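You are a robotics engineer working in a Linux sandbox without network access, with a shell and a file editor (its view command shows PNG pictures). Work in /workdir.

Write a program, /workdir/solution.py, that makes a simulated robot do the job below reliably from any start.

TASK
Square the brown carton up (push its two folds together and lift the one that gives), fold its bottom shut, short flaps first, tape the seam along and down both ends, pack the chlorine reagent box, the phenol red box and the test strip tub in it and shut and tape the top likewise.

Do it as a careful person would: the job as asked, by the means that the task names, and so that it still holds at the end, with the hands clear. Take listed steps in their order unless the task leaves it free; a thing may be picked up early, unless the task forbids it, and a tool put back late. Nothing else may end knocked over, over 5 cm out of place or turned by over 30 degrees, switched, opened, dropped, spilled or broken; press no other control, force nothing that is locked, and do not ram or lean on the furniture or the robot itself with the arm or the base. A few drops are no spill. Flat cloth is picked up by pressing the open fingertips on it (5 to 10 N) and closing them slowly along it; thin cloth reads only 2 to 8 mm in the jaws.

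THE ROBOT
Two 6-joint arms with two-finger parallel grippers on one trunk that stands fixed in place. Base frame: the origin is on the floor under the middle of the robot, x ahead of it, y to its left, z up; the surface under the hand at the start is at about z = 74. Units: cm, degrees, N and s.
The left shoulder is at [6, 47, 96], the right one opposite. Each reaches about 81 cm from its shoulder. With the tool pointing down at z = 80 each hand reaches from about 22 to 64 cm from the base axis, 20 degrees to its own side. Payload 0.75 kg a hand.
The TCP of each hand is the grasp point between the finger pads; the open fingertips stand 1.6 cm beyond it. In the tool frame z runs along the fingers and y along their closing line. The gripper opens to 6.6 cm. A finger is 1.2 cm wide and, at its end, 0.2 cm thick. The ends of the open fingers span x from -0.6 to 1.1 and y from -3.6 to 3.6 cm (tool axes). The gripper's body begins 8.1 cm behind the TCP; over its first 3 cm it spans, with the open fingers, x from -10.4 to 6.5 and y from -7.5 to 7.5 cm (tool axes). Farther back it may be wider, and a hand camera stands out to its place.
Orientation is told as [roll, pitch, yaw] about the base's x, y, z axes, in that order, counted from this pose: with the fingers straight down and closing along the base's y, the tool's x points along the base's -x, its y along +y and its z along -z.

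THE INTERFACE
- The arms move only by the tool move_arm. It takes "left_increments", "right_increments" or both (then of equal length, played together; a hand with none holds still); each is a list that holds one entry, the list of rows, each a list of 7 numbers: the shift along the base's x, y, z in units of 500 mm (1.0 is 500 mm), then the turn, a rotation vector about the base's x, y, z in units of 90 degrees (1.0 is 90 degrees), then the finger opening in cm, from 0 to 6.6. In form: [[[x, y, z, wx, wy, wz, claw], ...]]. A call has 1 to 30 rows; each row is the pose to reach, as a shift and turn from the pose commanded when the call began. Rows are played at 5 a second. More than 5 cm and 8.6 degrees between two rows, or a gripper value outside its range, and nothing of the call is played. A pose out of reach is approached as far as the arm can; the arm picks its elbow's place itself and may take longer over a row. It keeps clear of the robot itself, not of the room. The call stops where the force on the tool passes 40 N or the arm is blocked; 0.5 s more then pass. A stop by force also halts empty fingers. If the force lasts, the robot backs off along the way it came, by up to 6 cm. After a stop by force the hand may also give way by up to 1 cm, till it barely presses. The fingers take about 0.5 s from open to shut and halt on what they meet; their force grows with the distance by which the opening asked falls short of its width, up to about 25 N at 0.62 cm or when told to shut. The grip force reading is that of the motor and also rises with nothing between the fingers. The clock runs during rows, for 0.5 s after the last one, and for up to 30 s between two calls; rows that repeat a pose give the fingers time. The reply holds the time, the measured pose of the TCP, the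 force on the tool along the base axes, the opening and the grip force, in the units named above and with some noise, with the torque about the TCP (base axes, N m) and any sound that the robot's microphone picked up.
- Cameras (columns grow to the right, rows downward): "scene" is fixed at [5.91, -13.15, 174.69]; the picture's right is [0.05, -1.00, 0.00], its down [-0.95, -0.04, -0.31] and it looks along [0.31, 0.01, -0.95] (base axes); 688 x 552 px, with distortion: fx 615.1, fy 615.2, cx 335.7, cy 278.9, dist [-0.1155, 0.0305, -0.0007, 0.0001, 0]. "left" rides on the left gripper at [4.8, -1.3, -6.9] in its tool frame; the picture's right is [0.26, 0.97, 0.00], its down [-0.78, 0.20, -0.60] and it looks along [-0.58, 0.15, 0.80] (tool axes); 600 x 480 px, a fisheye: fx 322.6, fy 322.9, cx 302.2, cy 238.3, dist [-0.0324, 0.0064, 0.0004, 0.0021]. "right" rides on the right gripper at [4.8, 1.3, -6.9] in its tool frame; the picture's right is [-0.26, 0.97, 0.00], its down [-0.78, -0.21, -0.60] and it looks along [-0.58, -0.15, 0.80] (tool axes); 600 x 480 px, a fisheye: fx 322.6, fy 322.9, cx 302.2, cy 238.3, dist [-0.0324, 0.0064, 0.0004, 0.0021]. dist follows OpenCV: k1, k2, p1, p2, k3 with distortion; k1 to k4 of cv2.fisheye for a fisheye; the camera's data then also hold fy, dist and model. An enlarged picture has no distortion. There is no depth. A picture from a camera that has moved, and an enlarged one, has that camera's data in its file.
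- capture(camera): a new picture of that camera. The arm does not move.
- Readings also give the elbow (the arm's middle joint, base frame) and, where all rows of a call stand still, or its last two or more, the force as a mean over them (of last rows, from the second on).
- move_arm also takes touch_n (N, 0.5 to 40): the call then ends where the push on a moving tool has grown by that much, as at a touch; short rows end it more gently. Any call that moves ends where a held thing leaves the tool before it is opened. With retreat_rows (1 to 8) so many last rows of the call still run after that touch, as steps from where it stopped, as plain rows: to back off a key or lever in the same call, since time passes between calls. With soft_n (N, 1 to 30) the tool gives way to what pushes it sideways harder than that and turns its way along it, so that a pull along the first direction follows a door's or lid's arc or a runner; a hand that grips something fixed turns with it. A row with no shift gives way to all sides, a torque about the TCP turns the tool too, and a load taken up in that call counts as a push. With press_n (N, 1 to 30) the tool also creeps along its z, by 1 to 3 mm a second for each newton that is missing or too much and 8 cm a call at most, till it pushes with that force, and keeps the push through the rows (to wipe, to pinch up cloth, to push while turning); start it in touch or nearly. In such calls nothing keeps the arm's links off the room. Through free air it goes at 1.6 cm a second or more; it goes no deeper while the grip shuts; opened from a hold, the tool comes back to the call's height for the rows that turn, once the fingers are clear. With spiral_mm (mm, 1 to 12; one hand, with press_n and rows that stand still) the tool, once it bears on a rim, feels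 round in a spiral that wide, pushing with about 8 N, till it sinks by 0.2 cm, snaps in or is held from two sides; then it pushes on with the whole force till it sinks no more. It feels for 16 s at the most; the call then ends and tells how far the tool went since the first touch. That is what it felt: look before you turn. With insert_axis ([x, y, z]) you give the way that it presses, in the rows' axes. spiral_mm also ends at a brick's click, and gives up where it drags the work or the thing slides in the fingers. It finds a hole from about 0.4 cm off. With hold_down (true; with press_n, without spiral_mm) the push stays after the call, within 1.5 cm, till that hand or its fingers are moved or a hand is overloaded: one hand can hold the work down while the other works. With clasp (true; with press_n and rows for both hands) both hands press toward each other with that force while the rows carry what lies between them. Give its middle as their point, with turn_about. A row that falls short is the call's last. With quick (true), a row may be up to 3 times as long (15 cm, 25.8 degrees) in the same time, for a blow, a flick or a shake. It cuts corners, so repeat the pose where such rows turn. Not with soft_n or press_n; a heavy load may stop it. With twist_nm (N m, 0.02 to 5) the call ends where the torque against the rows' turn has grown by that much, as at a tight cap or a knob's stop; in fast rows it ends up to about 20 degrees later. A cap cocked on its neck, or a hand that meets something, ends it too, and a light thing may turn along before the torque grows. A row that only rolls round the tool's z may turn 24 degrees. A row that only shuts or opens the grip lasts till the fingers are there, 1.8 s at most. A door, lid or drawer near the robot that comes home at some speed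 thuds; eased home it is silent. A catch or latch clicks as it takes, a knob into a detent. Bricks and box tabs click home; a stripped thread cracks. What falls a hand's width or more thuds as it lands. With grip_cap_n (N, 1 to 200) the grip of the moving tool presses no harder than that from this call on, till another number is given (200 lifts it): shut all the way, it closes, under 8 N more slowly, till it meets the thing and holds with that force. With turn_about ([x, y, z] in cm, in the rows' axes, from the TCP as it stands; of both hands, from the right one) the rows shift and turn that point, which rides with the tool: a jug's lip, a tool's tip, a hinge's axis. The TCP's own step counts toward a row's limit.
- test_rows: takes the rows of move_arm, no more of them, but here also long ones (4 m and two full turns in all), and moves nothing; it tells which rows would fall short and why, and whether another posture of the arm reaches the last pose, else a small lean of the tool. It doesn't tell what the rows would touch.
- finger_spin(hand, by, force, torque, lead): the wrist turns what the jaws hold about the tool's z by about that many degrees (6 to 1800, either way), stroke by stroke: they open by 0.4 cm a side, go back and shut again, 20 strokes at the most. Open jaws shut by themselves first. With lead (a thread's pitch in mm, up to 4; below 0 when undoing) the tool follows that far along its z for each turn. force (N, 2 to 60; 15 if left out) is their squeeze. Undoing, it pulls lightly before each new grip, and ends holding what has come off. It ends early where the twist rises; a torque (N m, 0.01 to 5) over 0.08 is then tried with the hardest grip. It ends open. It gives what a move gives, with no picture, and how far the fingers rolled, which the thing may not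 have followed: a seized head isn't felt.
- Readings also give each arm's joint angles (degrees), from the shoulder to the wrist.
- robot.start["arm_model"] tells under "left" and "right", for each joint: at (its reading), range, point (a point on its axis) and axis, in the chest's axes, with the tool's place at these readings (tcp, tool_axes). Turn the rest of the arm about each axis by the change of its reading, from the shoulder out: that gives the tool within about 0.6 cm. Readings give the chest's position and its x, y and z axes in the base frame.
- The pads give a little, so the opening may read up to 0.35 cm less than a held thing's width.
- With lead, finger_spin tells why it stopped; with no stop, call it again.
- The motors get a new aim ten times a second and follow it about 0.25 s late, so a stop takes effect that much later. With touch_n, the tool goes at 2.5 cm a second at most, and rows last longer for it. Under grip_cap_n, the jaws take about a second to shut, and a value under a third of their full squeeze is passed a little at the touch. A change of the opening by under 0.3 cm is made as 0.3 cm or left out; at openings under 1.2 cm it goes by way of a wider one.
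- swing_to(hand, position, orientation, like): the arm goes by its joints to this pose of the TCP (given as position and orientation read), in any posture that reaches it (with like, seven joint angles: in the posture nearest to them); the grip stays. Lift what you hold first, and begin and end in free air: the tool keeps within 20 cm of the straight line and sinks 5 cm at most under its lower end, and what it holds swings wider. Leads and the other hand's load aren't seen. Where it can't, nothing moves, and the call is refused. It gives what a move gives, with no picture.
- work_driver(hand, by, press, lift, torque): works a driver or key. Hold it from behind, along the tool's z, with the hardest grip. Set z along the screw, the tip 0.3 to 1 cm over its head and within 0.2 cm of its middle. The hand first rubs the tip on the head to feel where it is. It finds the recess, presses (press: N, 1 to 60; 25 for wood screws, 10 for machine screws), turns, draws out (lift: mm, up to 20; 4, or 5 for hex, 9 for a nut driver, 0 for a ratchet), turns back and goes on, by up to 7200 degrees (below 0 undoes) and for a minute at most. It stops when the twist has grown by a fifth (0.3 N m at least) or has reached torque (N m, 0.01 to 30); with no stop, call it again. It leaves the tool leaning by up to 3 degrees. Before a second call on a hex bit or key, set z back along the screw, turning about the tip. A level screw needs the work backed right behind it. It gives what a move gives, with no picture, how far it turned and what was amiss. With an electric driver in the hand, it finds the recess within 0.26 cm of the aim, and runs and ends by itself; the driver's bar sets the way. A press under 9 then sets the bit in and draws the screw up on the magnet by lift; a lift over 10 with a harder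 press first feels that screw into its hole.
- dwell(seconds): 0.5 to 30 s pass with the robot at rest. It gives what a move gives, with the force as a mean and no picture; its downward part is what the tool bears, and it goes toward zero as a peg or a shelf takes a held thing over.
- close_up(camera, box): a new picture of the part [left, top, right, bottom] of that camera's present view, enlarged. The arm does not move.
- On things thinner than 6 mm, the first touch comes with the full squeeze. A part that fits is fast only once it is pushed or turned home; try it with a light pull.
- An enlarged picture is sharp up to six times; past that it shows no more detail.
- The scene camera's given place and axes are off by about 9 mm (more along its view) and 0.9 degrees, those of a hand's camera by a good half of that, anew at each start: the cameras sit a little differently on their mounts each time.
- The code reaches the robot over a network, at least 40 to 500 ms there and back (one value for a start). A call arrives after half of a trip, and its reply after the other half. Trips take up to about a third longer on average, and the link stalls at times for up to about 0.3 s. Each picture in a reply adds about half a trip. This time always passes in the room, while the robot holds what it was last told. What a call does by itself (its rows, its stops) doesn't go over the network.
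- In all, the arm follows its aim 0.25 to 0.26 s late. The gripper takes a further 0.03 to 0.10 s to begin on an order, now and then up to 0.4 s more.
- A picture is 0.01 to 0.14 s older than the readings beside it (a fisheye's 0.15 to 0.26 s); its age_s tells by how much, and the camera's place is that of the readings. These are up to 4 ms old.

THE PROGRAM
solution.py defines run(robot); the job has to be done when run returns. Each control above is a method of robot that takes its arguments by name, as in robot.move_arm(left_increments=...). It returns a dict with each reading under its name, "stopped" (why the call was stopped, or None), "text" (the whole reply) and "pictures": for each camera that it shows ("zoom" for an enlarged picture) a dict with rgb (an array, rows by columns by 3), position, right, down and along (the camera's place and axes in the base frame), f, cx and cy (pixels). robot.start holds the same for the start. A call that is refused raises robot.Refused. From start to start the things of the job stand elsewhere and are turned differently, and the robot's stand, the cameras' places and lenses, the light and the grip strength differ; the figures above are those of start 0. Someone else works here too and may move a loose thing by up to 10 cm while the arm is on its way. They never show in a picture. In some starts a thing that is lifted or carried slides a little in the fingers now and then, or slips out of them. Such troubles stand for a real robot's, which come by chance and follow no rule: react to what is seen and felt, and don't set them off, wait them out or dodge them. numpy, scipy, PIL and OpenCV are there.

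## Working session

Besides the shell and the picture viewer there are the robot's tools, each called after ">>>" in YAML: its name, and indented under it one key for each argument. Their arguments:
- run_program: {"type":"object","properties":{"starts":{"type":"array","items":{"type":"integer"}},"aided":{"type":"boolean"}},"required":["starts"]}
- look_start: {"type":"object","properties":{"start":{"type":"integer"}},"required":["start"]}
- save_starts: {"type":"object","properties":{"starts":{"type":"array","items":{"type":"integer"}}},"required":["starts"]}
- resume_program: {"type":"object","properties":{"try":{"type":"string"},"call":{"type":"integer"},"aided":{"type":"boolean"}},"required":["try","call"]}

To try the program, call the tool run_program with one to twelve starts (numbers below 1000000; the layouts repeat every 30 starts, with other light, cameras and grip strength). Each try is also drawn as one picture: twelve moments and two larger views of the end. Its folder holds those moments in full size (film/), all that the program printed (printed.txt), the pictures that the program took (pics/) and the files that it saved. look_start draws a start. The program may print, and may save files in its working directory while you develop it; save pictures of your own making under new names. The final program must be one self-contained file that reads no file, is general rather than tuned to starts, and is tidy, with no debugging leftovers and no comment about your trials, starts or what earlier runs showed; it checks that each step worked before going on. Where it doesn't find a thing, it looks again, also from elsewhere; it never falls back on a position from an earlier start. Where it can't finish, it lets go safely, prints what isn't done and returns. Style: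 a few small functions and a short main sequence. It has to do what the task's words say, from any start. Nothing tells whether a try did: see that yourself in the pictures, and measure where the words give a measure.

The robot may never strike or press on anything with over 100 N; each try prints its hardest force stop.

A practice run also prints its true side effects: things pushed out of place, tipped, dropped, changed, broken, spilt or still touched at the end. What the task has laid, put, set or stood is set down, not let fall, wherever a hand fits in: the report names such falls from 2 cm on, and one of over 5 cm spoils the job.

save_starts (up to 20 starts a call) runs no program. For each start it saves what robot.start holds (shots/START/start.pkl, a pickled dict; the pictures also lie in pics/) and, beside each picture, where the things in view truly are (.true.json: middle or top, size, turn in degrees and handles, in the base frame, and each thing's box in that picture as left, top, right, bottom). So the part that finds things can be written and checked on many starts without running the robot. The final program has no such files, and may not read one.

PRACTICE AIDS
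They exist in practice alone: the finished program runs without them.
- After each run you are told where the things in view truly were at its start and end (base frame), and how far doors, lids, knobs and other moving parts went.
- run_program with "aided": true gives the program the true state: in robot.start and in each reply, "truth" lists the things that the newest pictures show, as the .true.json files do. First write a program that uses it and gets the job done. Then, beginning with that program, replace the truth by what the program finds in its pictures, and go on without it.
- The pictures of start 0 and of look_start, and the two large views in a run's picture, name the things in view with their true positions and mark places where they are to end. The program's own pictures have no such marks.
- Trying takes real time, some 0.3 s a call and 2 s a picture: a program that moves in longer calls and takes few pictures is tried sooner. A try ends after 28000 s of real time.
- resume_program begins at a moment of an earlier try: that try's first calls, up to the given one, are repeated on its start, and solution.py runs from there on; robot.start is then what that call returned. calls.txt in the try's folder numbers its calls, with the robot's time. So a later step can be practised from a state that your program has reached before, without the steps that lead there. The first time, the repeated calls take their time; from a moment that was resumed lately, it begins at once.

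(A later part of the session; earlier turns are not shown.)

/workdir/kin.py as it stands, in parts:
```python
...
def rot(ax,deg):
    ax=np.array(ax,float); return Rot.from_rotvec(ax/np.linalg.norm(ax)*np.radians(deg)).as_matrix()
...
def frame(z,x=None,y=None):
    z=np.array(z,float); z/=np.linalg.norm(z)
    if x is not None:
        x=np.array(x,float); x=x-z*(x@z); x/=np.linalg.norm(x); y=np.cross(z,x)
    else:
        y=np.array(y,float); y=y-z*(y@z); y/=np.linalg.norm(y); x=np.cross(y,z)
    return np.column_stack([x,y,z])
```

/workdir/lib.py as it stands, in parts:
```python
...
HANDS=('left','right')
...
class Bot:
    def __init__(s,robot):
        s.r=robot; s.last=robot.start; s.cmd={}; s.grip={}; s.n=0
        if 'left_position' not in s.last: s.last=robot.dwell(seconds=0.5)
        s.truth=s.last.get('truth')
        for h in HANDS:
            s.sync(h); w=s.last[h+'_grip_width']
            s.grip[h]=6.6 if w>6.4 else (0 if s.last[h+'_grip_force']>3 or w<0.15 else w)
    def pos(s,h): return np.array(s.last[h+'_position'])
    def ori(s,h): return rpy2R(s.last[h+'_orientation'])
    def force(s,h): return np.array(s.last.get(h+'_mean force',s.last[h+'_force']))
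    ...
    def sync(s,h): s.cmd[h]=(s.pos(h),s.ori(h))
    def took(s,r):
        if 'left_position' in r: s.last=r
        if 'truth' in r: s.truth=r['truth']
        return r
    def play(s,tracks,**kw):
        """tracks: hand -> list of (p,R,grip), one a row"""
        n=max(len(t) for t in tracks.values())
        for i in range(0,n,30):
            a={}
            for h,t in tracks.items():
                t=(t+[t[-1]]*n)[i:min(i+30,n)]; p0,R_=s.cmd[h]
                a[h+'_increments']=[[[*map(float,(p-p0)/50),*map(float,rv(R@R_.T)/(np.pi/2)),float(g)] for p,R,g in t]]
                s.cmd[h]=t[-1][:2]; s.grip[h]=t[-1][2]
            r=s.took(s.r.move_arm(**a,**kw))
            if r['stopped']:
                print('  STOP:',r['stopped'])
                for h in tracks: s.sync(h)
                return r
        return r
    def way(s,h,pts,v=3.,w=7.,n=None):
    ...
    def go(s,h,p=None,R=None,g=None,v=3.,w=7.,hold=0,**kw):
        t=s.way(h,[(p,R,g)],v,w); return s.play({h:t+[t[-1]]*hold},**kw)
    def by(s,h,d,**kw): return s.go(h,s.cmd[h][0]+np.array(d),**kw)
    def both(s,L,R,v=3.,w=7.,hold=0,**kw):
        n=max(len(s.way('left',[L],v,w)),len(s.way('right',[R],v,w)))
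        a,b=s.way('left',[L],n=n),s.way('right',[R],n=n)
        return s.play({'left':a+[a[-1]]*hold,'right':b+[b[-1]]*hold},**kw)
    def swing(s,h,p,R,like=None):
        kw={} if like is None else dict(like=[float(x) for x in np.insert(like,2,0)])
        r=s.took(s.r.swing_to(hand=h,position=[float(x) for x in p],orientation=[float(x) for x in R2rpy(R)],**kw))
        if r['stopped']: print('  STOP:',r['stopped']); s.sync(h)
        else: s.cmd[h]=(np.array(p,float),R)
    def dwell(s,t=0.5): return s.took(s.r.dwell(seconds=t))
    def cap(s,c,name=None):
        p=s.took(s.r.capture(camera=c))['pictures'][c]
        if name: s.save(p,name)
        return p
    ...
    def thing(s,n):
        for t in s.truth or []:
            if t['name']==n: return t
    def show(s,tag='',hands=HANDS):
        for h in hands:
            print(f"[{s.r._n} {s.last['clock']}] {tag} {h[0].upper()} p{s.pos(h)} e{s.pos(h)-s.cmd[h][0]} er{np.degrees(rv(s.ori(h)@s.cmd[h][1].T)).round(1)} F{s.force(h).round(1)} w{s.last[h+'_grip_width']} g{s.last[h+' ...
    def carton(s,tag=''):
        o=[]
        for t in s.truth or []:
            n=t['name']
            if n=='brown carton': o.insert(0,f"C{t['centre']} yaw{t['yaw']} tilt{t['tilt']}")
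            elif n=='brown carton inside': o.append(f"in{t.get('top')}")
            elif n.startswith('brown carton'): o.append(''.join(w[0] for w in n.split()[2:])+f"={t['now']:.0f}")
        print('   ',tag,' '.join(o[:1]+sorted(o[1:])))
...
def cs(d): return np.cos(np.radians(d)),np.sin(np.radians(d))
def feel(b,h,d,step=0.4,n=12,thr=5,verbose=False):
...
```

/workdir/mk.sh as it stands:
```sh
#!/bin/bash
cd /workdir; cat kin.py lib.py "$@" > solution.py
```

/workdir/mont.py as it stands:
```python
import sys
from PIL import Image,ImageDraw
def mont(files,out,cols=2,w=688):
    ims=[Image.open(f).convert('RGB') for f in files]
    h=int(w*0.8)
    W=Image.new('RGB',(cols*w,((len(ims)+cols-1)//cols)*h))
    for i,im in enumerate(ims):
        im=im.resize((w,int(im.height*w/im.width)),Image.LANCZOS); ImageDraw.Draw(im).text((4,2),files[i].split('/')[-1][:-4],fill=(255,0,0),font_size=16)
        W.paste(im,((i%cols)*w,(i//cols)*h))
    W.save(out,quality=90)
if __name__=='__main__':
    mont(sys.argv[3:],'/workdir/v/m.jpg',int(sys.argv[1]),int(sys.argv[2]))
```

>>> run_program:
  starts: [12]
  aided: true

```text
start 12: the program ran to its end; ended at 34 s after 25 calls; force stops 0; side effects: none; picture: runs/007_start12/film.png
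truly, at the start (base frame, cm): brown carton middle [36.0, -4.1, 74.2], turned -78.0 degrees; chlorine reagent box middle [42.6, 20.5, 75.7], turned -34.0 degrees; brown carton inside top [31.6, -5.0, 81.8], turned -78.0 degrees; phenol red box middle [31.6, 26.9, 75.5], turned 141.0 degrees; test strip tub middle [55.7, 16.3, 76.2], turned -112.0 degrees; brown carton left bottom flap middle [26.9, -2.5, 74.8], turned to 0.0 degrees (shut 90.0, open 0.0); brown carton left top flap middle [43.5, 1.1, 74.8], turned to 0.0 degrees (shut 90.0, open 0.0); brown carton front bottom flap middle [27.3, -6.0, 74.2], turned to 0.0 degrees (shut 90.0, open 0.0); brown carton left wall middle [35.2, -0.7, 74.8], turned to 2.0 degrees (shut 90.0, open 0.0); brown carton back bottom flap middle [30.5, -20.6, 75.1], turned to 0.0 degrees (shut 90.0, open 0.0); brown carton back wall middle [39.2, -18.7, 75.1], turned to 178.0 degrees (shut 90.0, open 0.0); brown carton front top flap middle [44.7, -2.2, 74.2], turned to 0.0 degrees (shut 90.0, open 0.0); brown carton back top flap middle [47.9, -16.8, 75.1], turned to 0.0 degrees (shut 90.0, open 0.0)
truly, at the end (base frame, cm): brown carton middle [37.6, -5.7, 74.2], turned -80.0 degrees; chlorine reagent box middle [42.6, 20.5, 75.7], turned -34.0 degrees; brown carton inside top [33.2, -6.5, 81.8], turned -80.0 degrees; phenol red box middle [31.6, 26.9, 75.5], turned 141.0 degrees; test strip tub middle [55.7, 16.3, 76.2], turned -112.0 degrees; brown carton right wall middle [40.7, -24.0, 74.4], turned to 2.0 degrees (shut 90.0, open 0.0); brown carton left wall middle [37.0, -2.3, 74.8], turned to 2.0 degrees (shut 90.0, open 0.0); brown carton back wall middle [40.1, -20.5, 75.1], turned to 178.0 degrees (shut 90.0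, open 0.0); brown carton right bottom flap middle [32.4, -25.4, 74.4], turned to -0.0 degrees (shut 90.0, open 0.0); brown carton right top flap middle [49.1, -22.5, 74.4], turned to -0.0 degrees (shut 90.0, open 0.0); brown carton left top flap middle [45.3, -0.8, 74.8], turned to 0.0 degrees (shut 90.0, open 0.0); brown carton left bottom flap middle [28.6, -3.7, 74.8], turned to 0.0 degrees (shut 90.0, open 0.0); brown carton back bottom flap middle [31.4, -22.0, 75.1], turned to 0.0 degrees (shut 90.0, open 0.0); brown carton back top flap middle [48.9, -19.0, 75.1], turned to 0.0 degrees (shut 90.0, open 0.0); brown carton front top flap middle [46.3, -4.2, 74.2], turned to 0.0 degrees (shut 90.0, open 0.0); brown carton front bottom flap middle [28.8, -7.2, 74.2], turned to 0.0 degrees (shut 90.0, open 0.0)
truly, parts that move: brown carton left bottom flap turns from 90 (shut) to 0 (open) degrees: 0 at the start, 0 to 0 on the way, 0 at the end; brown carton left top flap turns from 90 (shut) to 0 (open) degrees: 0 at the start, 0 to 0 on the way, 0 at the end; brown carton front bottom flap turns from 90 (shut) to 0 (open) degrees: 0 at the start, 0 to 0 on the way, 0 at the end; brown carton left wall turns from 90 (shut) to 0 (open) degrees: 2 at the start, 2 to 2 on the way, 2 at the end; brown carton back bottom flap turns from 90 (shut) to 0 (open) degrees: 0 at the start, 0 to 0 on the way, 0 at the end; brown carton back wall turns from 90 (shut) to 0 (open) degrees: 178 at the start, 178 to 178 on the way, 178 at the end; brown carton front top flap turns from 90 (shut) to 0 (open) degrees: 0 at the start, 0 to 0 on the way, 0 at the end; brown carton back top flap turns from 90 (shut) to 0 (open) degrees: 0 at the start, 0 to 0 on the way, 0 at the end
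q[48. 39. 89.  0. 51. 36.]
[8 11.3]  L p[35.87 21.4  99.16] e[0.04 0.02 0.05] er[ 0.1 -0.1 -0.1] F[-1.2  1.2 -0.9] w6.59 g0.0 q[41.  8. 93. -0. 80. 40.]
[8 11.3]  R p[ 38.15 -12.91  76.93] e[-0.85  1.09  0.83] er[ 1.5 -0.4  1.7] F[0.8 5.6 8.1] w6.59 g0.1 q[46. 38. 91.  1. 49. 44.]
     C[37.5, -5.1, 74.2] yaw-80.0 tilt0 bbf=0 btf=0 bw=178 fbf=0 ftf=0 in[33.1, -5.9, 81.8] lbf=0 ltf=0 lw=2
     C[37.6, -5.7, 74.2] yaw-80.0 tilt0 bbf=0 btf=0 bw=178 fbf=0 ftf=0 in[33.2, -6.5, 81.8] lbf=0 ltf=0 lw=2
[12 18.3]  L p[34.9   8.03 77.07] e[-0.32  0.25  0.14] er[-0.3  1.  -0.3] F[-2.3  2.9  3.7] w6.59 g0.1 q[  44.   34.  114.   93.   23. -122.]
[12 18.3]  R p[ 41.89 -31.58  79.17] e[-0.46 -0.09  0.63] er[ 0.8  0.5 -0.2] F[-1.5 -0.4  3.5] w6.59 g0.0 q[  2.  33. 112.  56.  59. -49.]
[13 19.7] feel L p[34.89  8.03 76.84] e[-0.33  0.25  0.21] er[-0.4  0.9 -0.3] F[-2.6  2.9  3.5] w6.59 g0.1 q[  44.   34.  114.   94.   23. -123.]
[14 21.0] feel L p[34.87  8.05 76.53] e[-0.35  0.27  0.2 ] er[-0.3  1.  -0.3] F[-3.2  3.4  3.8] w6.59 g0.0 q[  44.   34.  114.   95.   23. -124.]
[15 22.3] feel L p[34.87  8.05 76.18] e[-0.35  0.27  0.15] er[-0.3  1.  -0.3] F[-2.6  3.2  3.9] w6.59 g0.0 q[  44.   35.  114.   96.   23. -126.]
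[16 23.6] feel L p[34.83  8.12 75.86] e[-0.39  0.34  0.13] er[-0.2  1.1 -0.4] F[-4.3  3.6  4.6] w6.59 g0.0 q[  44.   36.  114.   97.   23. -126.]
[17 25.0] feel L p[34.88  8.1  75.65] e[-0.34  0.32  0.22] er[-0.3  1.  -0.2] F[-4.7  5.7  6.2] w6.57 g0.0 q[  44.   36.  114.   98.   23. -127.]
[18 26.4] feel L p[34.97  8.07 75.62] e[-0.25  0.29  0.49] er[-0.6  0.8 -0.3] F[-8.2  9.8 13.2] w6.52 g0.0 q[  44.   36.  114.   99.   23. -128.]
[19 27.7] feel R p[ 41.84 -31.58  78.84] e[-0.51 -0.09  0.6 ] er[ 0.8  0.5 -0.2] F[-2.  -0.5  3.9] w6.59 g0.1 q[  2.  34. 112.  56.  59. -49.]
[20 29.0] feel R p[ 41.84 -31.58  78.54] e[-0.51 -0.09  0.6 ] er[ 0.8  0.5 -0.3] F[-3.3 -0.5  3.6] w6.59 g0.0 q[  2.  34. 112.  56.  58. -50.]
[21 30.3] feel R p[ 41.79 -31.6   78.22] e[-0.56 -0.11  0.58] er[ 0.9  0.8 -0.3] F[-4.4 -0.4  3.7] w6.59 g0.0 q[  2.  35. 112.  57.  58. -50.]
[22 31.6] feel R p[ 41.76 -31.58  77.91] e[-0.59 -0.09  0.57] er[ 0.9  0.7 -0.3] F[-4.1 -0.3  3.7] w6.59 g0.1 q[  2.  35. 112.  57.  58. -50.]
[23 33.0] feel R p[ 41.78 -31.61  77.73] e[-0.57 -0.12  0.69] er[ 0.9  0.9 -0.5] F[-7.8 -1.8  9.6] w6.54 g0.0 q[  2.  36. 112.  57.  58. -50.]
     C[37.6, -5.7, 74.2] yaw-80.0 tilt0 bbf=0 btf=0 bw=178 fbf=0 ftf=0 in[33.2, -6.5, 81.8] lbf=0 ltf=0 lw=2 rbf=-0 rtf=-0 rw=2
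```

```bash
cd /workdir; cat > e4.py <<'E'
def run(robot):
    b=Bot(robot)
    b.cap('scene')
    t=b.thing('brown carton'); C=np.array(t['centre']); yaw=t['yaw']; Rz=rot(Z,yaw+90); u=Rz@Y
    b.by('left',[0,0,0.35]); b.by('right',[0,0,0.15])
    b.by('left',-2.6*u,v=0.5,hold=2); b.show(); b.carton()
    for k in range(5):
        b.by('right',0.8*u,v=0.4,hold=2); b.show('push',['right']); b.carton()
    b.cap('right','a0')
    p0=b.cmd['right'][0].copy()
    for th in [10,20,30,45,60,75,90,100]:
        c,s=cs(th); r=14
        b.go('right',p0+u*r*(1-c)+Z*r*s,v=0.8,hold=2); b.show(str(th),['right']); b.carton()
        if th in(30,100): b.cap('scene',f'a{th}'); b.cap('right',f'r{th}')
    b.show()
    b.by('right',-8*u+3*Z,v=1,hold=4); b.carton()
    b.dwell(3); b.carton()
    b.dwell(10); b.carton()
    b.cap('scene','a200')
E
./mk.sh e4.py
```

```text
(no output)
```

>>> resume_program:
  try: "007_start12"
  call: 22
  aided: true

```text
start 12: the program ran to its end; ended at 83 s after 26 calls; force stops 0; side effects: test carton right is still touched; picture: runs/008_start12/film.png
truly, at the start (base frame, cm): brown carton middle [36.0, -4.1, 74.2], turned -78.0 degrees; chlorine reagent box middle [42.6, 20.5, 75.7], turned -34.0 degrees; brown carton inside top [31.6, -5.0, 81.8], turned -78.0 degrees; phenol red box middle [31.6, 26.9, 75.5], turned 141.0 degrees; test strip tub middle [55.7, 16.3, 76.2], turned -112.0 degrees; brown carton left bottom flap middle [26.9, -2.5, 74.8], turned to 0.0 degrees (shut 90.0, open 0.0); brown carton left top flap middle [43.5, 1.1, 74.8], turned to 0.0 degrees (shut 90.0, open 0.0); brown carton front bottom flap middle [27.3, -6.0, 74.2], turned to 0.0 degrees (shut 90.0, open 0.0); brown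 carton left wall middle [35.2, -0.7, 74.8], turned to 2.0 degrees (shut 90.0, open 0.0); brown carton back bottom flap middle [30.5, -20.6, 75.1], turned to 0.0 degrees (shut 90.0, open 0.0); brown carton back wall middle [39.2, -18.7, 75.1], turned to 178.0 degrees (shut 90.0, open 0.0); brown carton front top flap middle [44.7, -2.2, 74.2], turned to 0.0 degrees (shut 90.0, open 0.0); brown carton back top flap middle [47.9, -16.8, 75.1], turned to 0.0 degrees (shut 90.0, open 0.0)
truly, at the end (base frame, cm): brown carton middle [38.2, -5.5, 79.2], turned -79.0 degrees; chlorine reagent box middle [42.6, 20.5, 75.7], turned -34.0 degrees; brown carton inside top [33.2, -2.9, 86.0], turned -79.0 degrees; phenol red box middle [31.6, 26.9, 75.5], turned 141.0 degrees; test strip tub middle [55.7, 16.3, 76.2], turned -112.0 degrees; brown carton right wall middle [41.3, -21.5, 87.8], turned to 2.0 degrees (shut 90.0, open 0.0); brown carton left wall middle [37.6, -2.1, 78.1], turned to 2.0 degrees (shut 90.0, open 0.0); brown carton right top flap middle [49.7, -19.9, 87.8], turned to -0.0 degrees (shut 90.0, open 0.0); brown carton back wall middle [40.7, -18.1, 86.8], turned to 178.0 degrees (shut 90.0, open 0.0); brown carton left top flap middle [45.9, -0.5, 78.1], turned to 0.0 degrees (shut 90.0, open 0.0); brown carton left bottom flap middle [29.2, -3.7, 78.1], turned to 0.0 degrees (shut 90.0, open 0.0); brown carton right bottom flap middle [33.0, -23.1, 87.8], turned to -0.0 degrees (shut 90.0, open 0.0); brown carton back top flap middle [49.4, -16.5, 86.8], turned to 0.0 degrees (shut 90.0, open 0.0); brown carton front top flap middle [46.9, -3.8, 79.2], turned to 0.0 degrees (shut 90.0, open 0.0); brown carton back bottom flap middle [31.9, -19.8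, 86.8], turned to 0.0 degrees (shut 90.0, open 0.0); brown carton front bottom flap middle [29.5, -7.1, 79.2], turned to 0.0 degrees (shut 90.0, open 0.0)
truly, parts that move: brown carton left bottom flap turns from 90 (shut) to 0 (open) degrees: 0 at the start, 0 to 0 on the way, 0 at the end; brown carton left top flap turns from 90 (shut) to 0 (open) degrees: 0 at the start, 0 to 0 on the way, 0 at the end; brown carton front bottom flap turns from 90 (shut) to 0 (open) degrees: 0 at the start, 0 to 0 on the way, 0 at the end; brown carton left wall turns from 90 (shut) to 0 (open) degrees: 2 at the start, 2 to 2.1 on the way, 2 at the end; brown carton back bottom flap turns from 90 (shut) to 0 (open) degrees: 0 at the start, 0 to 0 on the way, 0 at the end; brown carton back wall turns from 90 (shut) to 0 (open) degrees: 178 at the start, 178 to 178 on the way, 178 at the end; brown carton front top flap turns from 90 (shut) to 0 (open) degrees: 0 at the start, 0 to 0 on the way, 0 at the end; brown carton back top flap turns from 90 (shut) to 0 (open) degrees: 0 at the start, 0 to 0 on the way, 0 at the end
59 g0.1 q[  8.  29. 113.  58.  57. -42.]
     C[37.2, -6.5, 76.1] yaw-80.0 tilt10 bbf=0 btf=0 bw=178 fbf=0 ftf=0 in[32.6, -6.0, 83.6] lbf=0 ltf=0 lw=2 rbf=-0 rtf=-0 rw=2
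[14 52.5] 30 R p[ 41.04 -26.2   83.7 ] e[ 0.28 -0.38 -1.19] er[-0.5  0.5 -0.5] F[ 4.9  0.4 -6.3] w6.59 g0.0 q[ 10.  26. 113.  57.  58. -38.]
     C[37.1, -6.4, 76.8] yaw-81.0 tilt14 bbf=0 btf=0 bw=178 fbf=0 ftf=0 in[32.4, -5.3, 84.3] lbf=0 ltf=0 lw=2 rbf=-0 rtf=-0 rw=2
[17 55.7] 45 R p[ 40.44 -23.94  86.44] e[ 0.07 -0.31 -1.35] er[-0.7  1.  -0.3] F[ 0.6  0.  -6.4] w6.59 g0.0 q[ 14.  22. 112.  56.  59. -31.]
     C[36.9, -6.1, 77.9] yaw-81.0 tilt20 bbf=0 btf=0 bw=178 fbf=0 ftf=0 in[32.1, -4.2, 85.1] lbf=0 ltf=0 lw=2 rbf=-0 rtf=-0 rw=2
[18 57.8] 60 R p[ 39.97 -21.24  88.62] e[ 0.1  -0.46 -1.39] er[-0.6  1.2 -0.3] F[ 1.3 -1.1 -5.1] w6.59 g0.2 q[ 18.  20. 111.  56.  59. -26.]
     C[36.8, -5.7, 78.9] yaw-82.0 tilt26 bbf=0 btf=0 bw=178 fbf=0 ftf=0 in[31.9, -3.1, 85.8] lbf=0 ltf=0 lw=2 rbf=-0 rtf=-0 rw=2
[19 59.9] 75 R p[ 41.2  -19.94  90.43] e[ 1.92 -2.49 -0.98] er[-0.8  0.3 -3.5] F[  1.2 -11.3   1.8] w6.59 g0.1 q[ 19.  19. 108.  56.  57. -20.]
     C[37.1, -5.5, 79.5] yaw-80.0 tilt29 bbf=0 btf=0 bw=178 fbf=0 ftf=0 in[32.1, -2.6, 86.2] lbf=0 ltf=0 lw=2 rbf=-0 rtf=-0 rw=2
[20 62.1] 90 R p[ 42.5  -18.41  91.6 ] e[ 3.85 -4.53 -0.29] er[-1.  -1.4 -5.7] F[ -0.7 -23.6  11.4] w6.59 g0.0 q[ 21.  18. 106.  55.  55. -16.]
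     C[37.9, -4.6, 79.8] yaw-79.0 tilt31 bbf=0 btf=0 bw=178 fbf=0 ftf=0 in[32.8, -1.5, 86.4] lbf=0 ltf=0 lw=2 rbf=-0 rtf=-0 rw=2
  STOP: stopped in row 3 (right hand): the arm was blocked (hand on something outside); the commanded pose is now the measured one
[21 63.4] 100 R p[ 43.27 -18.35  91.86] e[0. 0. 0.] er[0. 0. 0.] F[4.1 0.3 1.4] w6.59 g0.0 q[ 21.  19. 105.  55.  54. -16.]
     C[38.1, -4.6, 79.9] yaw-78.0 tilt32 bbf=0 btf=0 bw=178 fbf=0 ftf=0 in[33.0, -1.5, 86.4] lbf=0 ltf=0 lw=2 rbf=-0 rtf=-0 rw=2
[23 63.4]  L p[36.62  6.36 75.74] e[ 1.16  0.9  -0.2 ] er[0.2 0.2 1.6] F[-3.1  4.   3. ] w6.57 g0.0 q[  45.   38.  108.   92.   22. -119.]
[23 63.4]  R p[ 43.27 -18.35  91.86] e[0. 0. 0.] er[0. 0. 0.] F[4.1 0.3 1.4] w6.59 g0.0 q[ 21.  19. 105.  55.  54. -16.]
     C[38.2, -5.5, 79.1] yaw-79.0 tilt27 bbf=0 btf=0 bw=178 fbf=0 ftf=0 in[33.2, -2.9, 85.9] lbf=0 ltf=0 lw=2
     C[38.2, -5.5, 79.1] yaw-79.0 tilt27 bbf=0 btf=0 bw=178 fbf=0 ftf=0 in[33.2, -2.9, 86.0] lbf=0 ltf=0 lw=2
     C[38.2, -5.5, 79.2] yaw-79.0 tilt27 bbf=0 btf=0 bw=178 fbf=0 ftf=0 in[33.2, -2.9, 86.0] lbf=0 ltf=0 lw=2
```

```bash
cd /workdir/runs/008_start12; head -18 printed.txt | cut -c1-130; python3 ../../mont.py 3 600 a0.png a30.png r30.png a100.png r100.png a200.png
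```

```text
[5 37.5]  L p[35.73  5.77 75.69] e[ 0.27  0.31 -0.25] er[ 0.2 -0.   0.3] F[-4.   5.8  5. ] w6.59 g0.1 q[  46.   38.  108.   92.   
[5 37.5]  R p[ 41.8  -31.6   77.75] e[ 0.02  0.01 -0.14] er[ 0.   0.3 -0.3] F[-4.2 -1.6  7.5] w6.52 g0.0 q[  2.  36. 112.  57.  58
     C[37.3, -6.6, 74.2] yaw-79.0 tilt0 bbf=0 btf=0 bw=178 fbf=0 ftf=0 in[33.0, -7.4, 81.8] lbf=0 ltf=0 lw=2
[6 39.2] push R p[ 41.83 -31.58  77.75] e[ 0.19 -0.76 -0.14] er[-0.   0.7 -0.9] F[-1.9 -6.9  9.2] w6.54 g0.1 q[  2.  36. 112.  57.
     C[37.4, -6.6, 74.2] yaw-79.0 tilt0 bbf=0 btf=0 bw=178 fbf=0 ftf=0 in[33.0, -7.4, 81.8] lbf=0 ltf=0 lw=2
[7 41.0] push R p[ 41.89 -31.56  77.71] e[ 0.39 -1.53 -0.18] er[-0.2  1.2 -1.9] F[ -2.7 -11.6  13.2] w6.52 g0.1 q[  2.  36. 112.  
     C[37.3, -6.6, 74.2] yaw-79.0 tilt0 bbf=0 btf=0 bw=178 fbf=0 ftf=0 in[33.0, -7.4, 81.8] lbf=0 ltf=0 lw=2
[8 42.8] push R p[ 42.14 -31.34  77.74] e[ 0.78 -2.09 -0.15] er[-0.4  1.2 -3.1] F[ -3.8 -13.8  13.8] w6.55 g0.1 q[  2.  35. 112.  
     C[37.3, -6.6, 74.2] yaw-79.0 tilt0 bbf=0 btf=0 bw=178 fbf=0 ftf=0 in[33.0, -7.5, 81.8] lbf=0 ltf=0 lw=2
[9 44.5] push R p[ 42.19 -29.88  77.78] e[ 0.97 -1.42 -0.11] er[-0.3 -0.6 -2. ] F[ 0.2 -8.9  6.6] w6.59 g0.1 q[  4.  35. 112.  60.
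     C[37.3, -6.7, 74.5] yaw-80.0 tilt1 bbf=0 btf=0 bw=178 fbf=0 ftf=0 in[32.9, -7.3, 82.1] lbf=0 ltf=0 lw=2
[10 46.2] push R p[ 42.1  -29.21  77.79] e[ 1.01 -1.54 -0.1 ] er[-0.1 -0.5 -2.1] F[-0.  -8.2  8.4] w6.59 g0.1 q[  5.  35. 112.  61
     C[37.3, -6.7, 74.6] yaw-80.0 tilt2 bbf=0 btf=0 bw=178 fbf=0 ftf=0 in[32.9, -7.2, 82.3] lbf=0 ltf=0 lw=2
[12 48.6] 10 R p[ 41.46 -28.01  79.22] e[ 0.41 -0.55 -1.1 ] er[-0.6  0.4 -0.8] F[ 6.8 -1.8 -6.9] w6.59 g0.1 q[  7.  33. 113.  60. 
     C[37.2, -6.6, 75.3] yaw-80.0 tilt6 bbf=0 btf=0 bw=178 fbf=0 ftf=0 in[32.7, -6.6, 82.9] lbf=0 ltf=0 lw=2 rbf=-0 rtf=-0 rw=2
[13 50.6] 20 R p[ 41.35 -27.29  81.57] e[ 0.41 -0.45 -1.11] er[-0.5  0.3 -0.6] F[ 6.5 -0.1 -7.2] w6.59 g0.1 q[  8.  29. 113.  58. 
     C[37.2, -6.5, 76.1] yaw-80.0 tilt10 bbf=0 btf=0 bw=178 fbf=0 ftf=0 in[32.6, -6.0, 83.6] lbf=0 ltf=0 lw=2 rbf=-0 rtf=-0 rw=2
[14 52.5] 30 R p[ 41.04 -26.2   83.7 ] e[ 0.28 -0.38 -1.19] er[-0.5  0.5 -0.5] F[ 4.9  0.4 -6.3] w6.59 g0.0 q[ 10.  26. 113.  57. 
```

View /workdir/v/m.jpg

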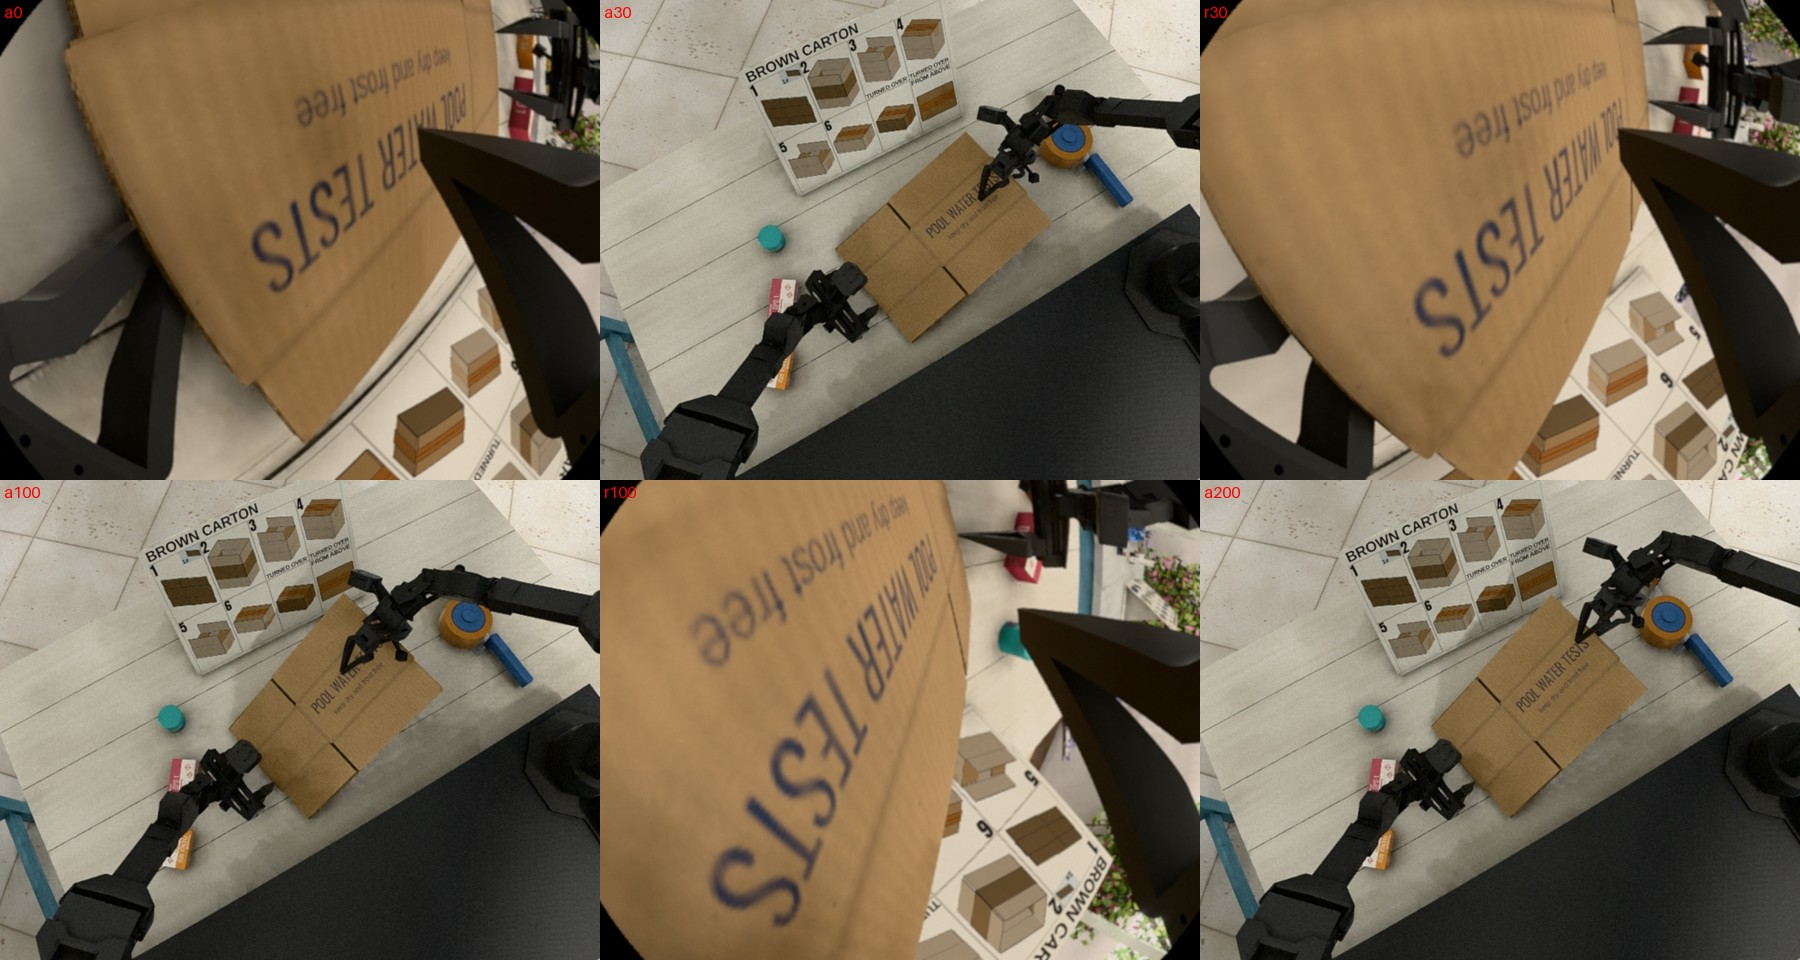

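```bash
cd /workdir; cat >> lib.py <<'E'
def line(b,tag='',hands=HANDS):
    o=f"[{b.r._n}] {tag}"
    for h in hands: o+=f" {h[0].upper()}{b.pos(h).round(1)} e{(b.pos(h)-b.cmd[h][0]).round(1)} F{b.force(h).round(0)}"
    t=b.thing('brown carton'); w=b.thing('brown carton left wall') or b.thing('brown carton right wall')
    if t: o+=f" C{t['centre']} y{t['yaw']} t{t['tilt']}"
    if w: o+=f" w{w['now']}"
    print(' '.join(o.split()))
E
cat > e5.py <<'E'
def run(robot):
    b=Bot(robot)
    b.cap('scene')
    t=b.thing('brown carton'); C=np.array(t['centre']); yaw=t['yaw']; Rz=rot(Z,yaw+90); u=Rz@Y
    c,s=cs(8); RL=Rz@frame([0,-s,-c],x=[0,1,0])
    c,s=cs(8); RR=Rz@frame([0,s,-c],x=[0,-1,0])
    tipL=RL@[-0.6,0,1.6]; tipR=RR@[-0.6,0,1.6]
    b.both((C+Rz@[0,13,8]-tipL,RL),(C+Rz@[0,-28,8]-tipR,RR))
    b.both((C+Rz@[0,13,0.6]-tipL,RL),(C+Rz@[0,-28,0.]-tipR,RR),hold=2); line(b)
    for h in HANDS: feel(b,h,-Z,0.25,thr=3); line(b,'table',[h])
    b.by('left',[0,0,0.45]); b.by('right',[0,0,0.5]); line(b)
    for k in range(8):
        b.both((b.cmd['left'][0]-u*0.8,),(b.cmd['right'][0]+u*0.8,),v=0.4,hold=2); line(b,'push')
        if (b.force('left')@u-b.force('right')@u)/2>28: break
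    b.cap('left','a1'); b.cap('right','a2'); b.cap('scene','a3')
    for k in range(8):
        b.by('right',Z*0.5+u*0.15,v=0.25,hold=2); line(b,'lift')
    b.cap('scene','a4')
E
./mk.sh e5.py
```

```text
(no output)
```

>>> resume_program:
  try: "007_start12"
  call: 9
  aided: true

```text
start 12: the program ran to its end; ended at 63 s after 35 calls; force stops 1, the hardest at 40 N; side effects: test carton right is still touched; test carton back is still touched; test carton left is still touched; picture: runs/009_start12/film.png
truly, at the start (base frame, cm): brown carton middle [36.0, -4.1, 74.2], turned -78.0 degrees; chlorine reagent box middle [42.6, 20.5, 75.7], turned -34.0 degrees; brown carton inside top [31.6, -5.0, 81.8], turned -78.0 degrees; phenol red box middle [31.6, 26.9, 75.5], turned 141.0 degrees; test strip tub middle [55.7, 16.3, 76.2], turned -112.0 degrees; brown carton left bottom flap middle [26.9, -2.5, 74.8], turned to 0.0 degrees (shut 90.0, open 0.0); brown carton left top flap middle [43.5, 1.1, 74.8], turned to 0.0 degrees (shut 90.0, open 0.0); brown carton front bottom flap middle [27.3, -6.0, 74.2], turned to 0.0 degrees (shut 90.0, open 0.0); brown carton left wall middle [35.2, -0.7, 74.8], turned to 2.0 degrees (shut 90.0, open 0.0); brown carton back bottom flap middle [30.5, -20.6, 75.1], turned to 0.0 degrees (shut 90.0, open 0.0); brown carton back wall middle [39.2, -18.7, 75.1], turned to 178.0 degrees (shut 90.0, open 0.0); brown carton front top flap middle [44.7, -2.2, 74.2], turned to 0.0 degrees (shut 90.0, open 0.0); brown carton back top flap middle [47.9, -16.8, 75.1], turned to 0.0 degrees (shut 90.0, open 0.0)
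truly, at the end (base frame, cm): brown carton middle [35.8, -5.5, 75.1], turned -76.0 degrees; chlorine reagent box middle [42.6, 20.5, 75.7], turned -34.0 degrees; brown carton inside top [31.4, -6.0, 82.8], turned -76.0 degrees; phenol red box middle [31.6, 26.9, 75.5], turned 141.0 degrees; test strip tub middle [55.7, 16.3, 76.2], turned -112.0 degrees; brown carton right wall middle [40.3, -23.4, 76.8], turned to 2.0 degrees (shut 90.0, open 0.0); brown carton left top flap middle [43.2, 0.0, 75.4], turned to -0.2 degrees (shut 90.0, open 0.0); brown carton left wall middle [34.9, -2.0, 75.5], turned to 2.0 degrees (shut 90.0, open 0.0); brown carton back wall middle [39.5, -19.9, 77.2], turned to 178.0 degrees (shut 90.0, open 0.0); brown carton right bottom flap middle [32.1, -25.4, 76.9], turned to -0.0 degrees (shut 90.0, open 0.0); brown carton front top flap middle [44.4, -3.3, 75.0], turned to 0.6 degrees (shut 90.0, open 0.0); brown carton back top flap middle [48.1, -17.7, 77.1], turned to 0.0 degrees (shut 90.0, open 0.0); brown carton back bottom flap middle [30.9, -22.1, 77.3], turned to 0.0 degrees (shut 90.0, open 0.0); brown carton left bottom flap middle [26.7, -4.1, 75.6], turned to 0.0 degrees (shut 90.0, open 0.0); brown carton front bottom flap middle [27.2, -7.7, 75.2], turned to 0.0 degrees (shut 90.0, open 0.0); blue tape gun middle [39.7, -50.7, 76.9], turned 2.0 degrees
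truly, parts that move: brown carton left bottom flap turns from 90 (shut) to 0 (open) degrees: 0 at the start, 0 to 0 on the way, 0 at the end; brown carton left top flap turns from 90 (shut) to 0 (open) degrees: 0 at the start, -0.2 to 0 on the way, -0.2 at the end; brown carton front bottom flap turns from 90 (shut) to 0 (open) degrees: 0 at the start, 0 to 0 on the way, 0 at the end; brown carton left wall turns from 90 (shut) to 0 (open) degrees: 2 at the start, 2 to 2 on the way, 2 at the end; brown carton back bottom flap turns from 90 (shut) to 0 (open) degrees: 0 at the start, 0 to 0 on the way, 0 at the end; brown carton back wall turns from 90 (shut) to 0 (open) degrees: 178 at the start, 178 to 178 on the way, 178 at the end; brown carton front top flap turns from 90 (shut) to 0 (open) degrees: 0 at the start, 0 to 0.6 on the way, 0.6 at the end; brown carton back top flap turns from 90 (shut) to 0 (open) degrees: 0 at the start, 0 to 0 on the way, 0 at the end
] y-80.0 t0 w2.0
[17] push L[35.3 7.9 76. ] e[-0. 0.8 0.2] F[-9. 13. 10.] R[ 42.6 -33. 76. ] e[0.1 0.3 1.3] F[-2. -1. 0.] C[37.6, -5.7, 74.2] y-80.0 t0 w2.0
[18] push L[35.7 7.5 76. ] e[0.2 1.1 0.2] F[-8. 13. 10.] R[ 42.3 -32.4 76. ] e[0. 0.2 1.3] F[-3. -1. 1.] C[37.6, -5.7, 74.2] y-80.0 t0 w2.0
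[19] push L[36.1 6.8 75.9] e[0.5 1.3 0.2] F[-8. 14. 10.] R[ 42.3 -31.6 76.1] e[0.1 0.1 1.4] F[-5. -2. 2.] C[37.3, -5.1, 74.2] y-80.0 t0 w2.0
[20] push L[36.4 6.3 75.9] e[0.7 1.6 0.2] F[-11. 19. 14.] R[ 42.2 -30.9 76.2] e[0.2 0. 1.5] F[-5. -3. 3.] C[36.9, -4.6, 74.2] y-79.0 t0 w2.0
[21] push L[36.7 6.1 75.9] e[0.8 2.1 0.2] F[-14. 24. 17.] R[ 42.3 -30.8 76.2] e[ 0.4 -0.7 1.5] F[-5. -7. 3.] C[35.3, -5.2, 74.2] y-75.0 t0 w2.0
  STOP: stopped in row 4 (left hand): the force on the tool passed its limit at 40 N (the readings are from after the stop); the commanded pose is now the measured one
[22] push L[36.7 6. 75.9] e[0. 0. 0.] F[ 4. -5. 5.] R[ 42.4 -30.9 76.2] e[0. 0. 0.] F[ 2. -1. 0.] C[35.4, -5.3, 74.2] y-75.0 t0 w2.0
[23] push L[37. 5.9 75.9] e[ 0.2 0.7 -0. ] F[-9. 14. 4.] R[ 42.5 -31. 76.1] e[ 0.2 -0.8 -0. ] F[-1. -5. 2.] C[35.5, -5.3, 74.2] y-75.0 t0 w2.0
[24] push L[37.1 5.8 75.9] e[ 0.2 1.4 -0. ] F[-15. 22. 10.] R[ 42.5 -31.1 76.1] e[ 0.4 -1.7 -0. ] F[ -4. -10. 3.] C[35.7, -5.4, 74.2] y-76.0 t0 w2.0
[28] lift L[37.2 5.8 75.9] e[ 0.2 1.4 -0. ] F[-12. 20. 9.] R[ 42.5 -31.1 76.2] e[ 0.4 -1.9 -0.5] F[-1. -9. -3.] C[35.7, -5.5, 74.2] y-76.0 t0 w2.0
[29] lift L[37.2 5.8 75.9] e[ 0.3 1.3 -0. ] F[-12. 19. 9.] R[ 42.4 -31.2 76.3] e[ 0.3 -2.1 -0.9] F[ 2. -8. -7.] C[35.7, -5.5, 74.3] y-76.0 t1 w2.0
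[30] lift L[37.2 5.8 75.9] e[ 0.3 1.3 -0. ] F[-11. 18. 9.] R[ 42.4 -31.2 76.6] e[ 0.3 -2.3 -1. ] F[ 4. -9. -7.] C[35.7, -5.5, 74.4] y-76.0 t1 w2.0
[31] lift L[37.2 5.8 75.9] e[ 0.3 1.3 -0. ] F[-11. 18. 9.] R[ 42.4 -31.2 77.2] e[ 0.3 -2.4 -1. ] F[ 2. -10. -7.] C[35.7, -5.5, 74.5] y-76.0 t2 w2.0
[32] lift L[37.3 5.8 75.9] e[ 0.3 1.3 -0. ] F[-11. 18. 10.] R[ 42.4 -31.1 77.7] e[ 0.3 -2.5 -1. ] F[ 2. -10. -7.] C[35.7, -5.5, 74.7] y-76.0 t2 w2.0
[33] lift L[37.3 5.8 75.9] e[ 0.3 1.3 -0. ] F[-11. 18. 10.] R[ 42.4 -31.1 78.1] e[ 0.4 -2.6 -1. ] F[ 2. -10. -7.] C[35.7, -5.5, 74.8] y-76.0 t3 w2.0
[34] lift L[37.3 5.8 75.9] e[ 0.3 1.3 -0. ] F[-11. 17. 11.] R[ 42.5 -31. 78.6] e[ 0.5 -2.7 -1. ] F[ 2. -11. -7.] C[35.8, -5.5, 74.9] y-76.0 t4 w2.0
[35] lift L[37.2 5.8 75.9] e[ 0.3 1.3 -0. ] F[-10. 17. 11.] R[ 42.5 -30.9 79.2] e[ 0.6 -2.8 -1. ] F[ 2. -11. -6.] C[35.8, -5.5, 75.1] y-76.0 t4 w2.0
```

```bash
cd /workdir/runs/009_start12; head -6 printed.txt | cut -c1-160; python3 ../../mont.py 3 600 a1.png a2.png a3.png
```

```text
[4] L[35.2 8. 76.6] e[0. 0.1 0.3] F[ 1. -1. 3.] R[ 42.9 -33.6 77.5] e[0.3 0.5 1.8] F[1. 0. 3.] C[37.6, -5.7, 74.2] y-80.0 t0 w2.0
[8] table L[35.2 8. 75.9] e[0. 0.1 0.6] F[-2. 3. 10.] C[37.6, -5.7, 74.2] y-80.0 t0 w2.0
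[14] table R[ 42.8 -33.6 76. ] e[0.2 0.5 1.8] F[-3. -1. 7.] C[37.6, -5.7, 74.2] y-80.0 t0 w2.0
[16] L[35.2 8. 76. ] e[0. 0.1 0.2] F[ 0. -1. 7.] R[ 42.8 -33.6 76. ] e[0.2 0.4 1.3] F[1. 0. 2.] C[37.6, -5.7, 74.2] y-80.0 t0 w2.0
[17] push L[35.3 7.9 76. ] e[-0. 0.8 0.2] F[-9. 13. 10.] R[ 42.6 -33. 76. ] e[0.1 0.3 1.3] F[-2. -1. 0.] C[37.6, -5.7, 74.2] y-80.0 t0 w2.0
[18] push L[35.7 7.5 76. ] e[0.2 1.1 0.2] F[-8. 13. 10.] R[ 42.3 -32.4 76. ] e[0. 0.2 1.3] F[-3. -1. 1.] C[37.6, -5.7, 74.2] y-80.0 t0 w2.0
```

View /workdir/v/m.jpg

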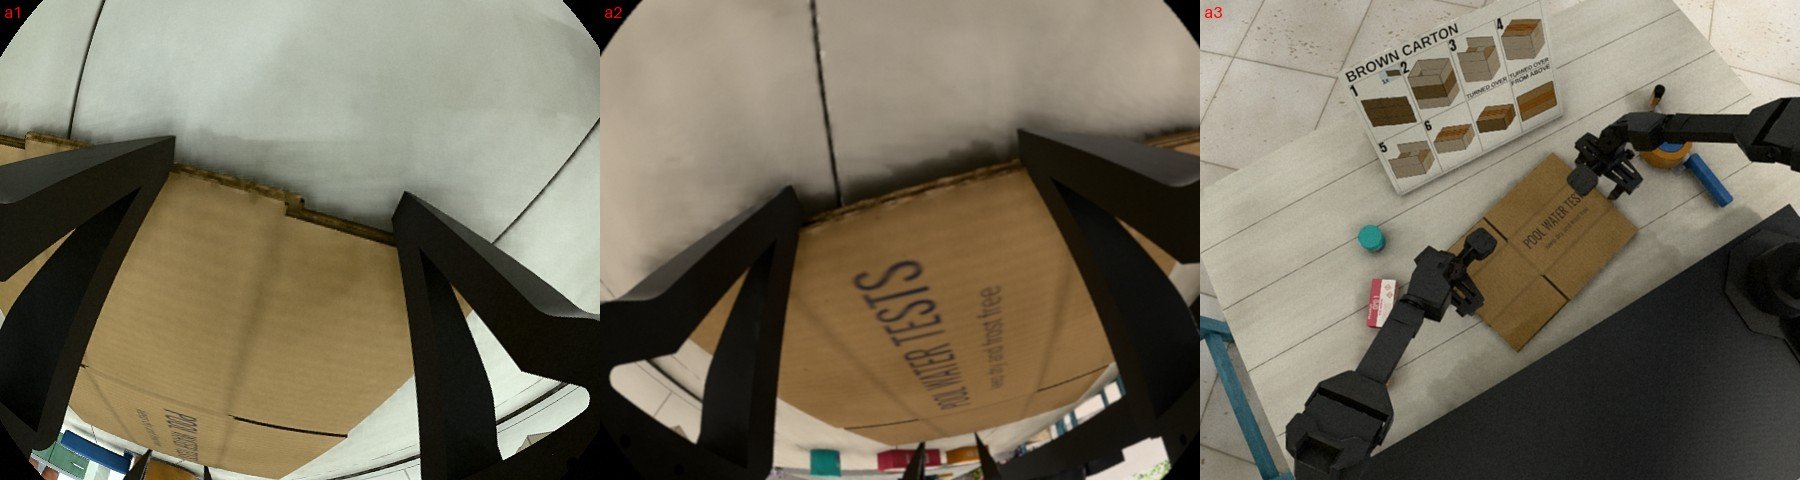

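```bash
cd /workdir; python3 - <<'E'
s=open('lib.py').read()
s=s.replace("""        s.truth=s.last.get('truth')
        for h in HANDS:
            s.sync(h); w=s.last[h+'_grip_width']
            s.grip[h]=6.6 if w>6.4 else (0 if s.last[h+'_grip_force']>3 or w<0.15 else w)
""","""        s.truth=s.last.get('truth'); s.mem={}; s.log={}; s.base=0
        for h in HANDS:
            s.sync(h); s.grip[h]=6.6
        if 'STATE' in globals():
            import base64
            s.cmd,s.grip,s.mem,s.base=pickle.loads(base64.b64decode(STATE))
    def note(s):
        import copy
        s.log[s.base+s.r._n-1]=copy.deepcopy((s.cmd,s.grip,s.mem,s.base+s.r._n-1))
        pickle.dump(s.log,open('state.pkl','wb'))
""")
s=s.replace("""        if 'truth' in r: s.truth=r['truth']
        return r""","""        if 'truth' in r: s.truth=r['truth']
        s.note()
        return r""")
s=s.replace("""                for h in tracks: s.sync(h)
""","""                for h in tracks: s.sync(h)
                s.note()
""")
s=s.replace("""        else: s.cmd[h]=(np.array(p,float),R)
""","""        else: s.cmd[h]=(np.array(p,float),R)
        s.note()
""")
s=s.replace("[{s.r._n} ","[{s.base+s.r._n-1} ").replace('[{b.r._n}]','[{b.base+b.r._n-1}]')
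open('lib.py','w').write(s)
E
cat > mk.py <<'E'
#!/usr/bin/env python3
import sys,pickle,base64,glob
a=sys.argv[1:]; st=''
if a[0]=='-r':
    d=glob.glob(f'/workdir/runs/{a[1]}*')[0]; log=pickle.load(open(d+'/state.pkl','rb'))
    st='STATE=%r\n'%base64.b64encode(pickle.dumps(log[int(a[2])])); a=a[3:]
open('/workdir/solution.py','w').write(''.join(open('/workdir/'+f).read() for f in ['kin.py','lib.py']+a)+st)
E
chmod +x mk.py; tail -3 runs/009_start12/calls.txt; head -12 runs/009_start12/calls.txt | tail -5
cat > e5.py <<'E'
def run(robot):
    b=Bot(robot)
    t=b.thing('brown carton'); C=np.array(t['centre']); yaw=t['yaw']; Rz=rot(Z,yaw+90); u=Rz@Y
    c,s=cs(0); RL=Rz@frame([0,-s,-c],x=[0,1,0])
    c,s=cs(0); RR=Rz@frame([0,s,-c],x=[0,-1,0])
    RL=RL@rot(Y,12); RR=RR@rot(Y,12)
    RL=Rz@frame([0,-.2,-1],x=[0,1,0]); RR=Rz@frame([0,.2,-1],x=[0,-1,0])
    tipL=RL@[-0.6,0,1.6]; tipR=RR@[-0.6,0,1.6]
    b.both((C+Rz@[0,13,8]-tipL,RL),(C+Rz@[0,-28,8]-tipR,RR))
    b.both((C+Rz@[0,13,0.6]-tipL,RL),(C+Rz@[0,-28,0.3]-tipR,RR),hold=2); line(b)
    for h in HANDS: feel(b,h,-Z,0.25,thr=3); line(b,'table',[h])
    b.by('left',[0,0,0.7]); b.by('right',[0,0,0.7]); line(b)
    b.both((b.cmd['left'][0]-u*1.5,),(b.cmd['right'][0]+u*1.5,),v=0.4,hold=2); line(b,'push')
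    b.cap('left','a1'); b.cap('right','a2')
    for k in range(8):
        b.both((b.cmd['left'][0]-u*0.3,),(b.cmd['right'][0]+u*0.7,),v=0.4,hold=2); line(b,'push')
        if -b.force('right')@u>19: break
    b.cap('left','a3'); b.cap('right','a4')
    for k in range(6):
        b.by('right',Z*0.6+u*0.1,v=0.3,hold=2); line(b,'lift')
    b.cap('scene','a5')
E
./mk.py e5.py
```

```text
42 61.1 s move_arm
43 62.9 s move_arm
44 63.1 s capture
8 12.6 s move_arm
9 12.8 s capture
10 13.2 s capture
11 17.0 s move_arm
12 18.7 s move_arm
```

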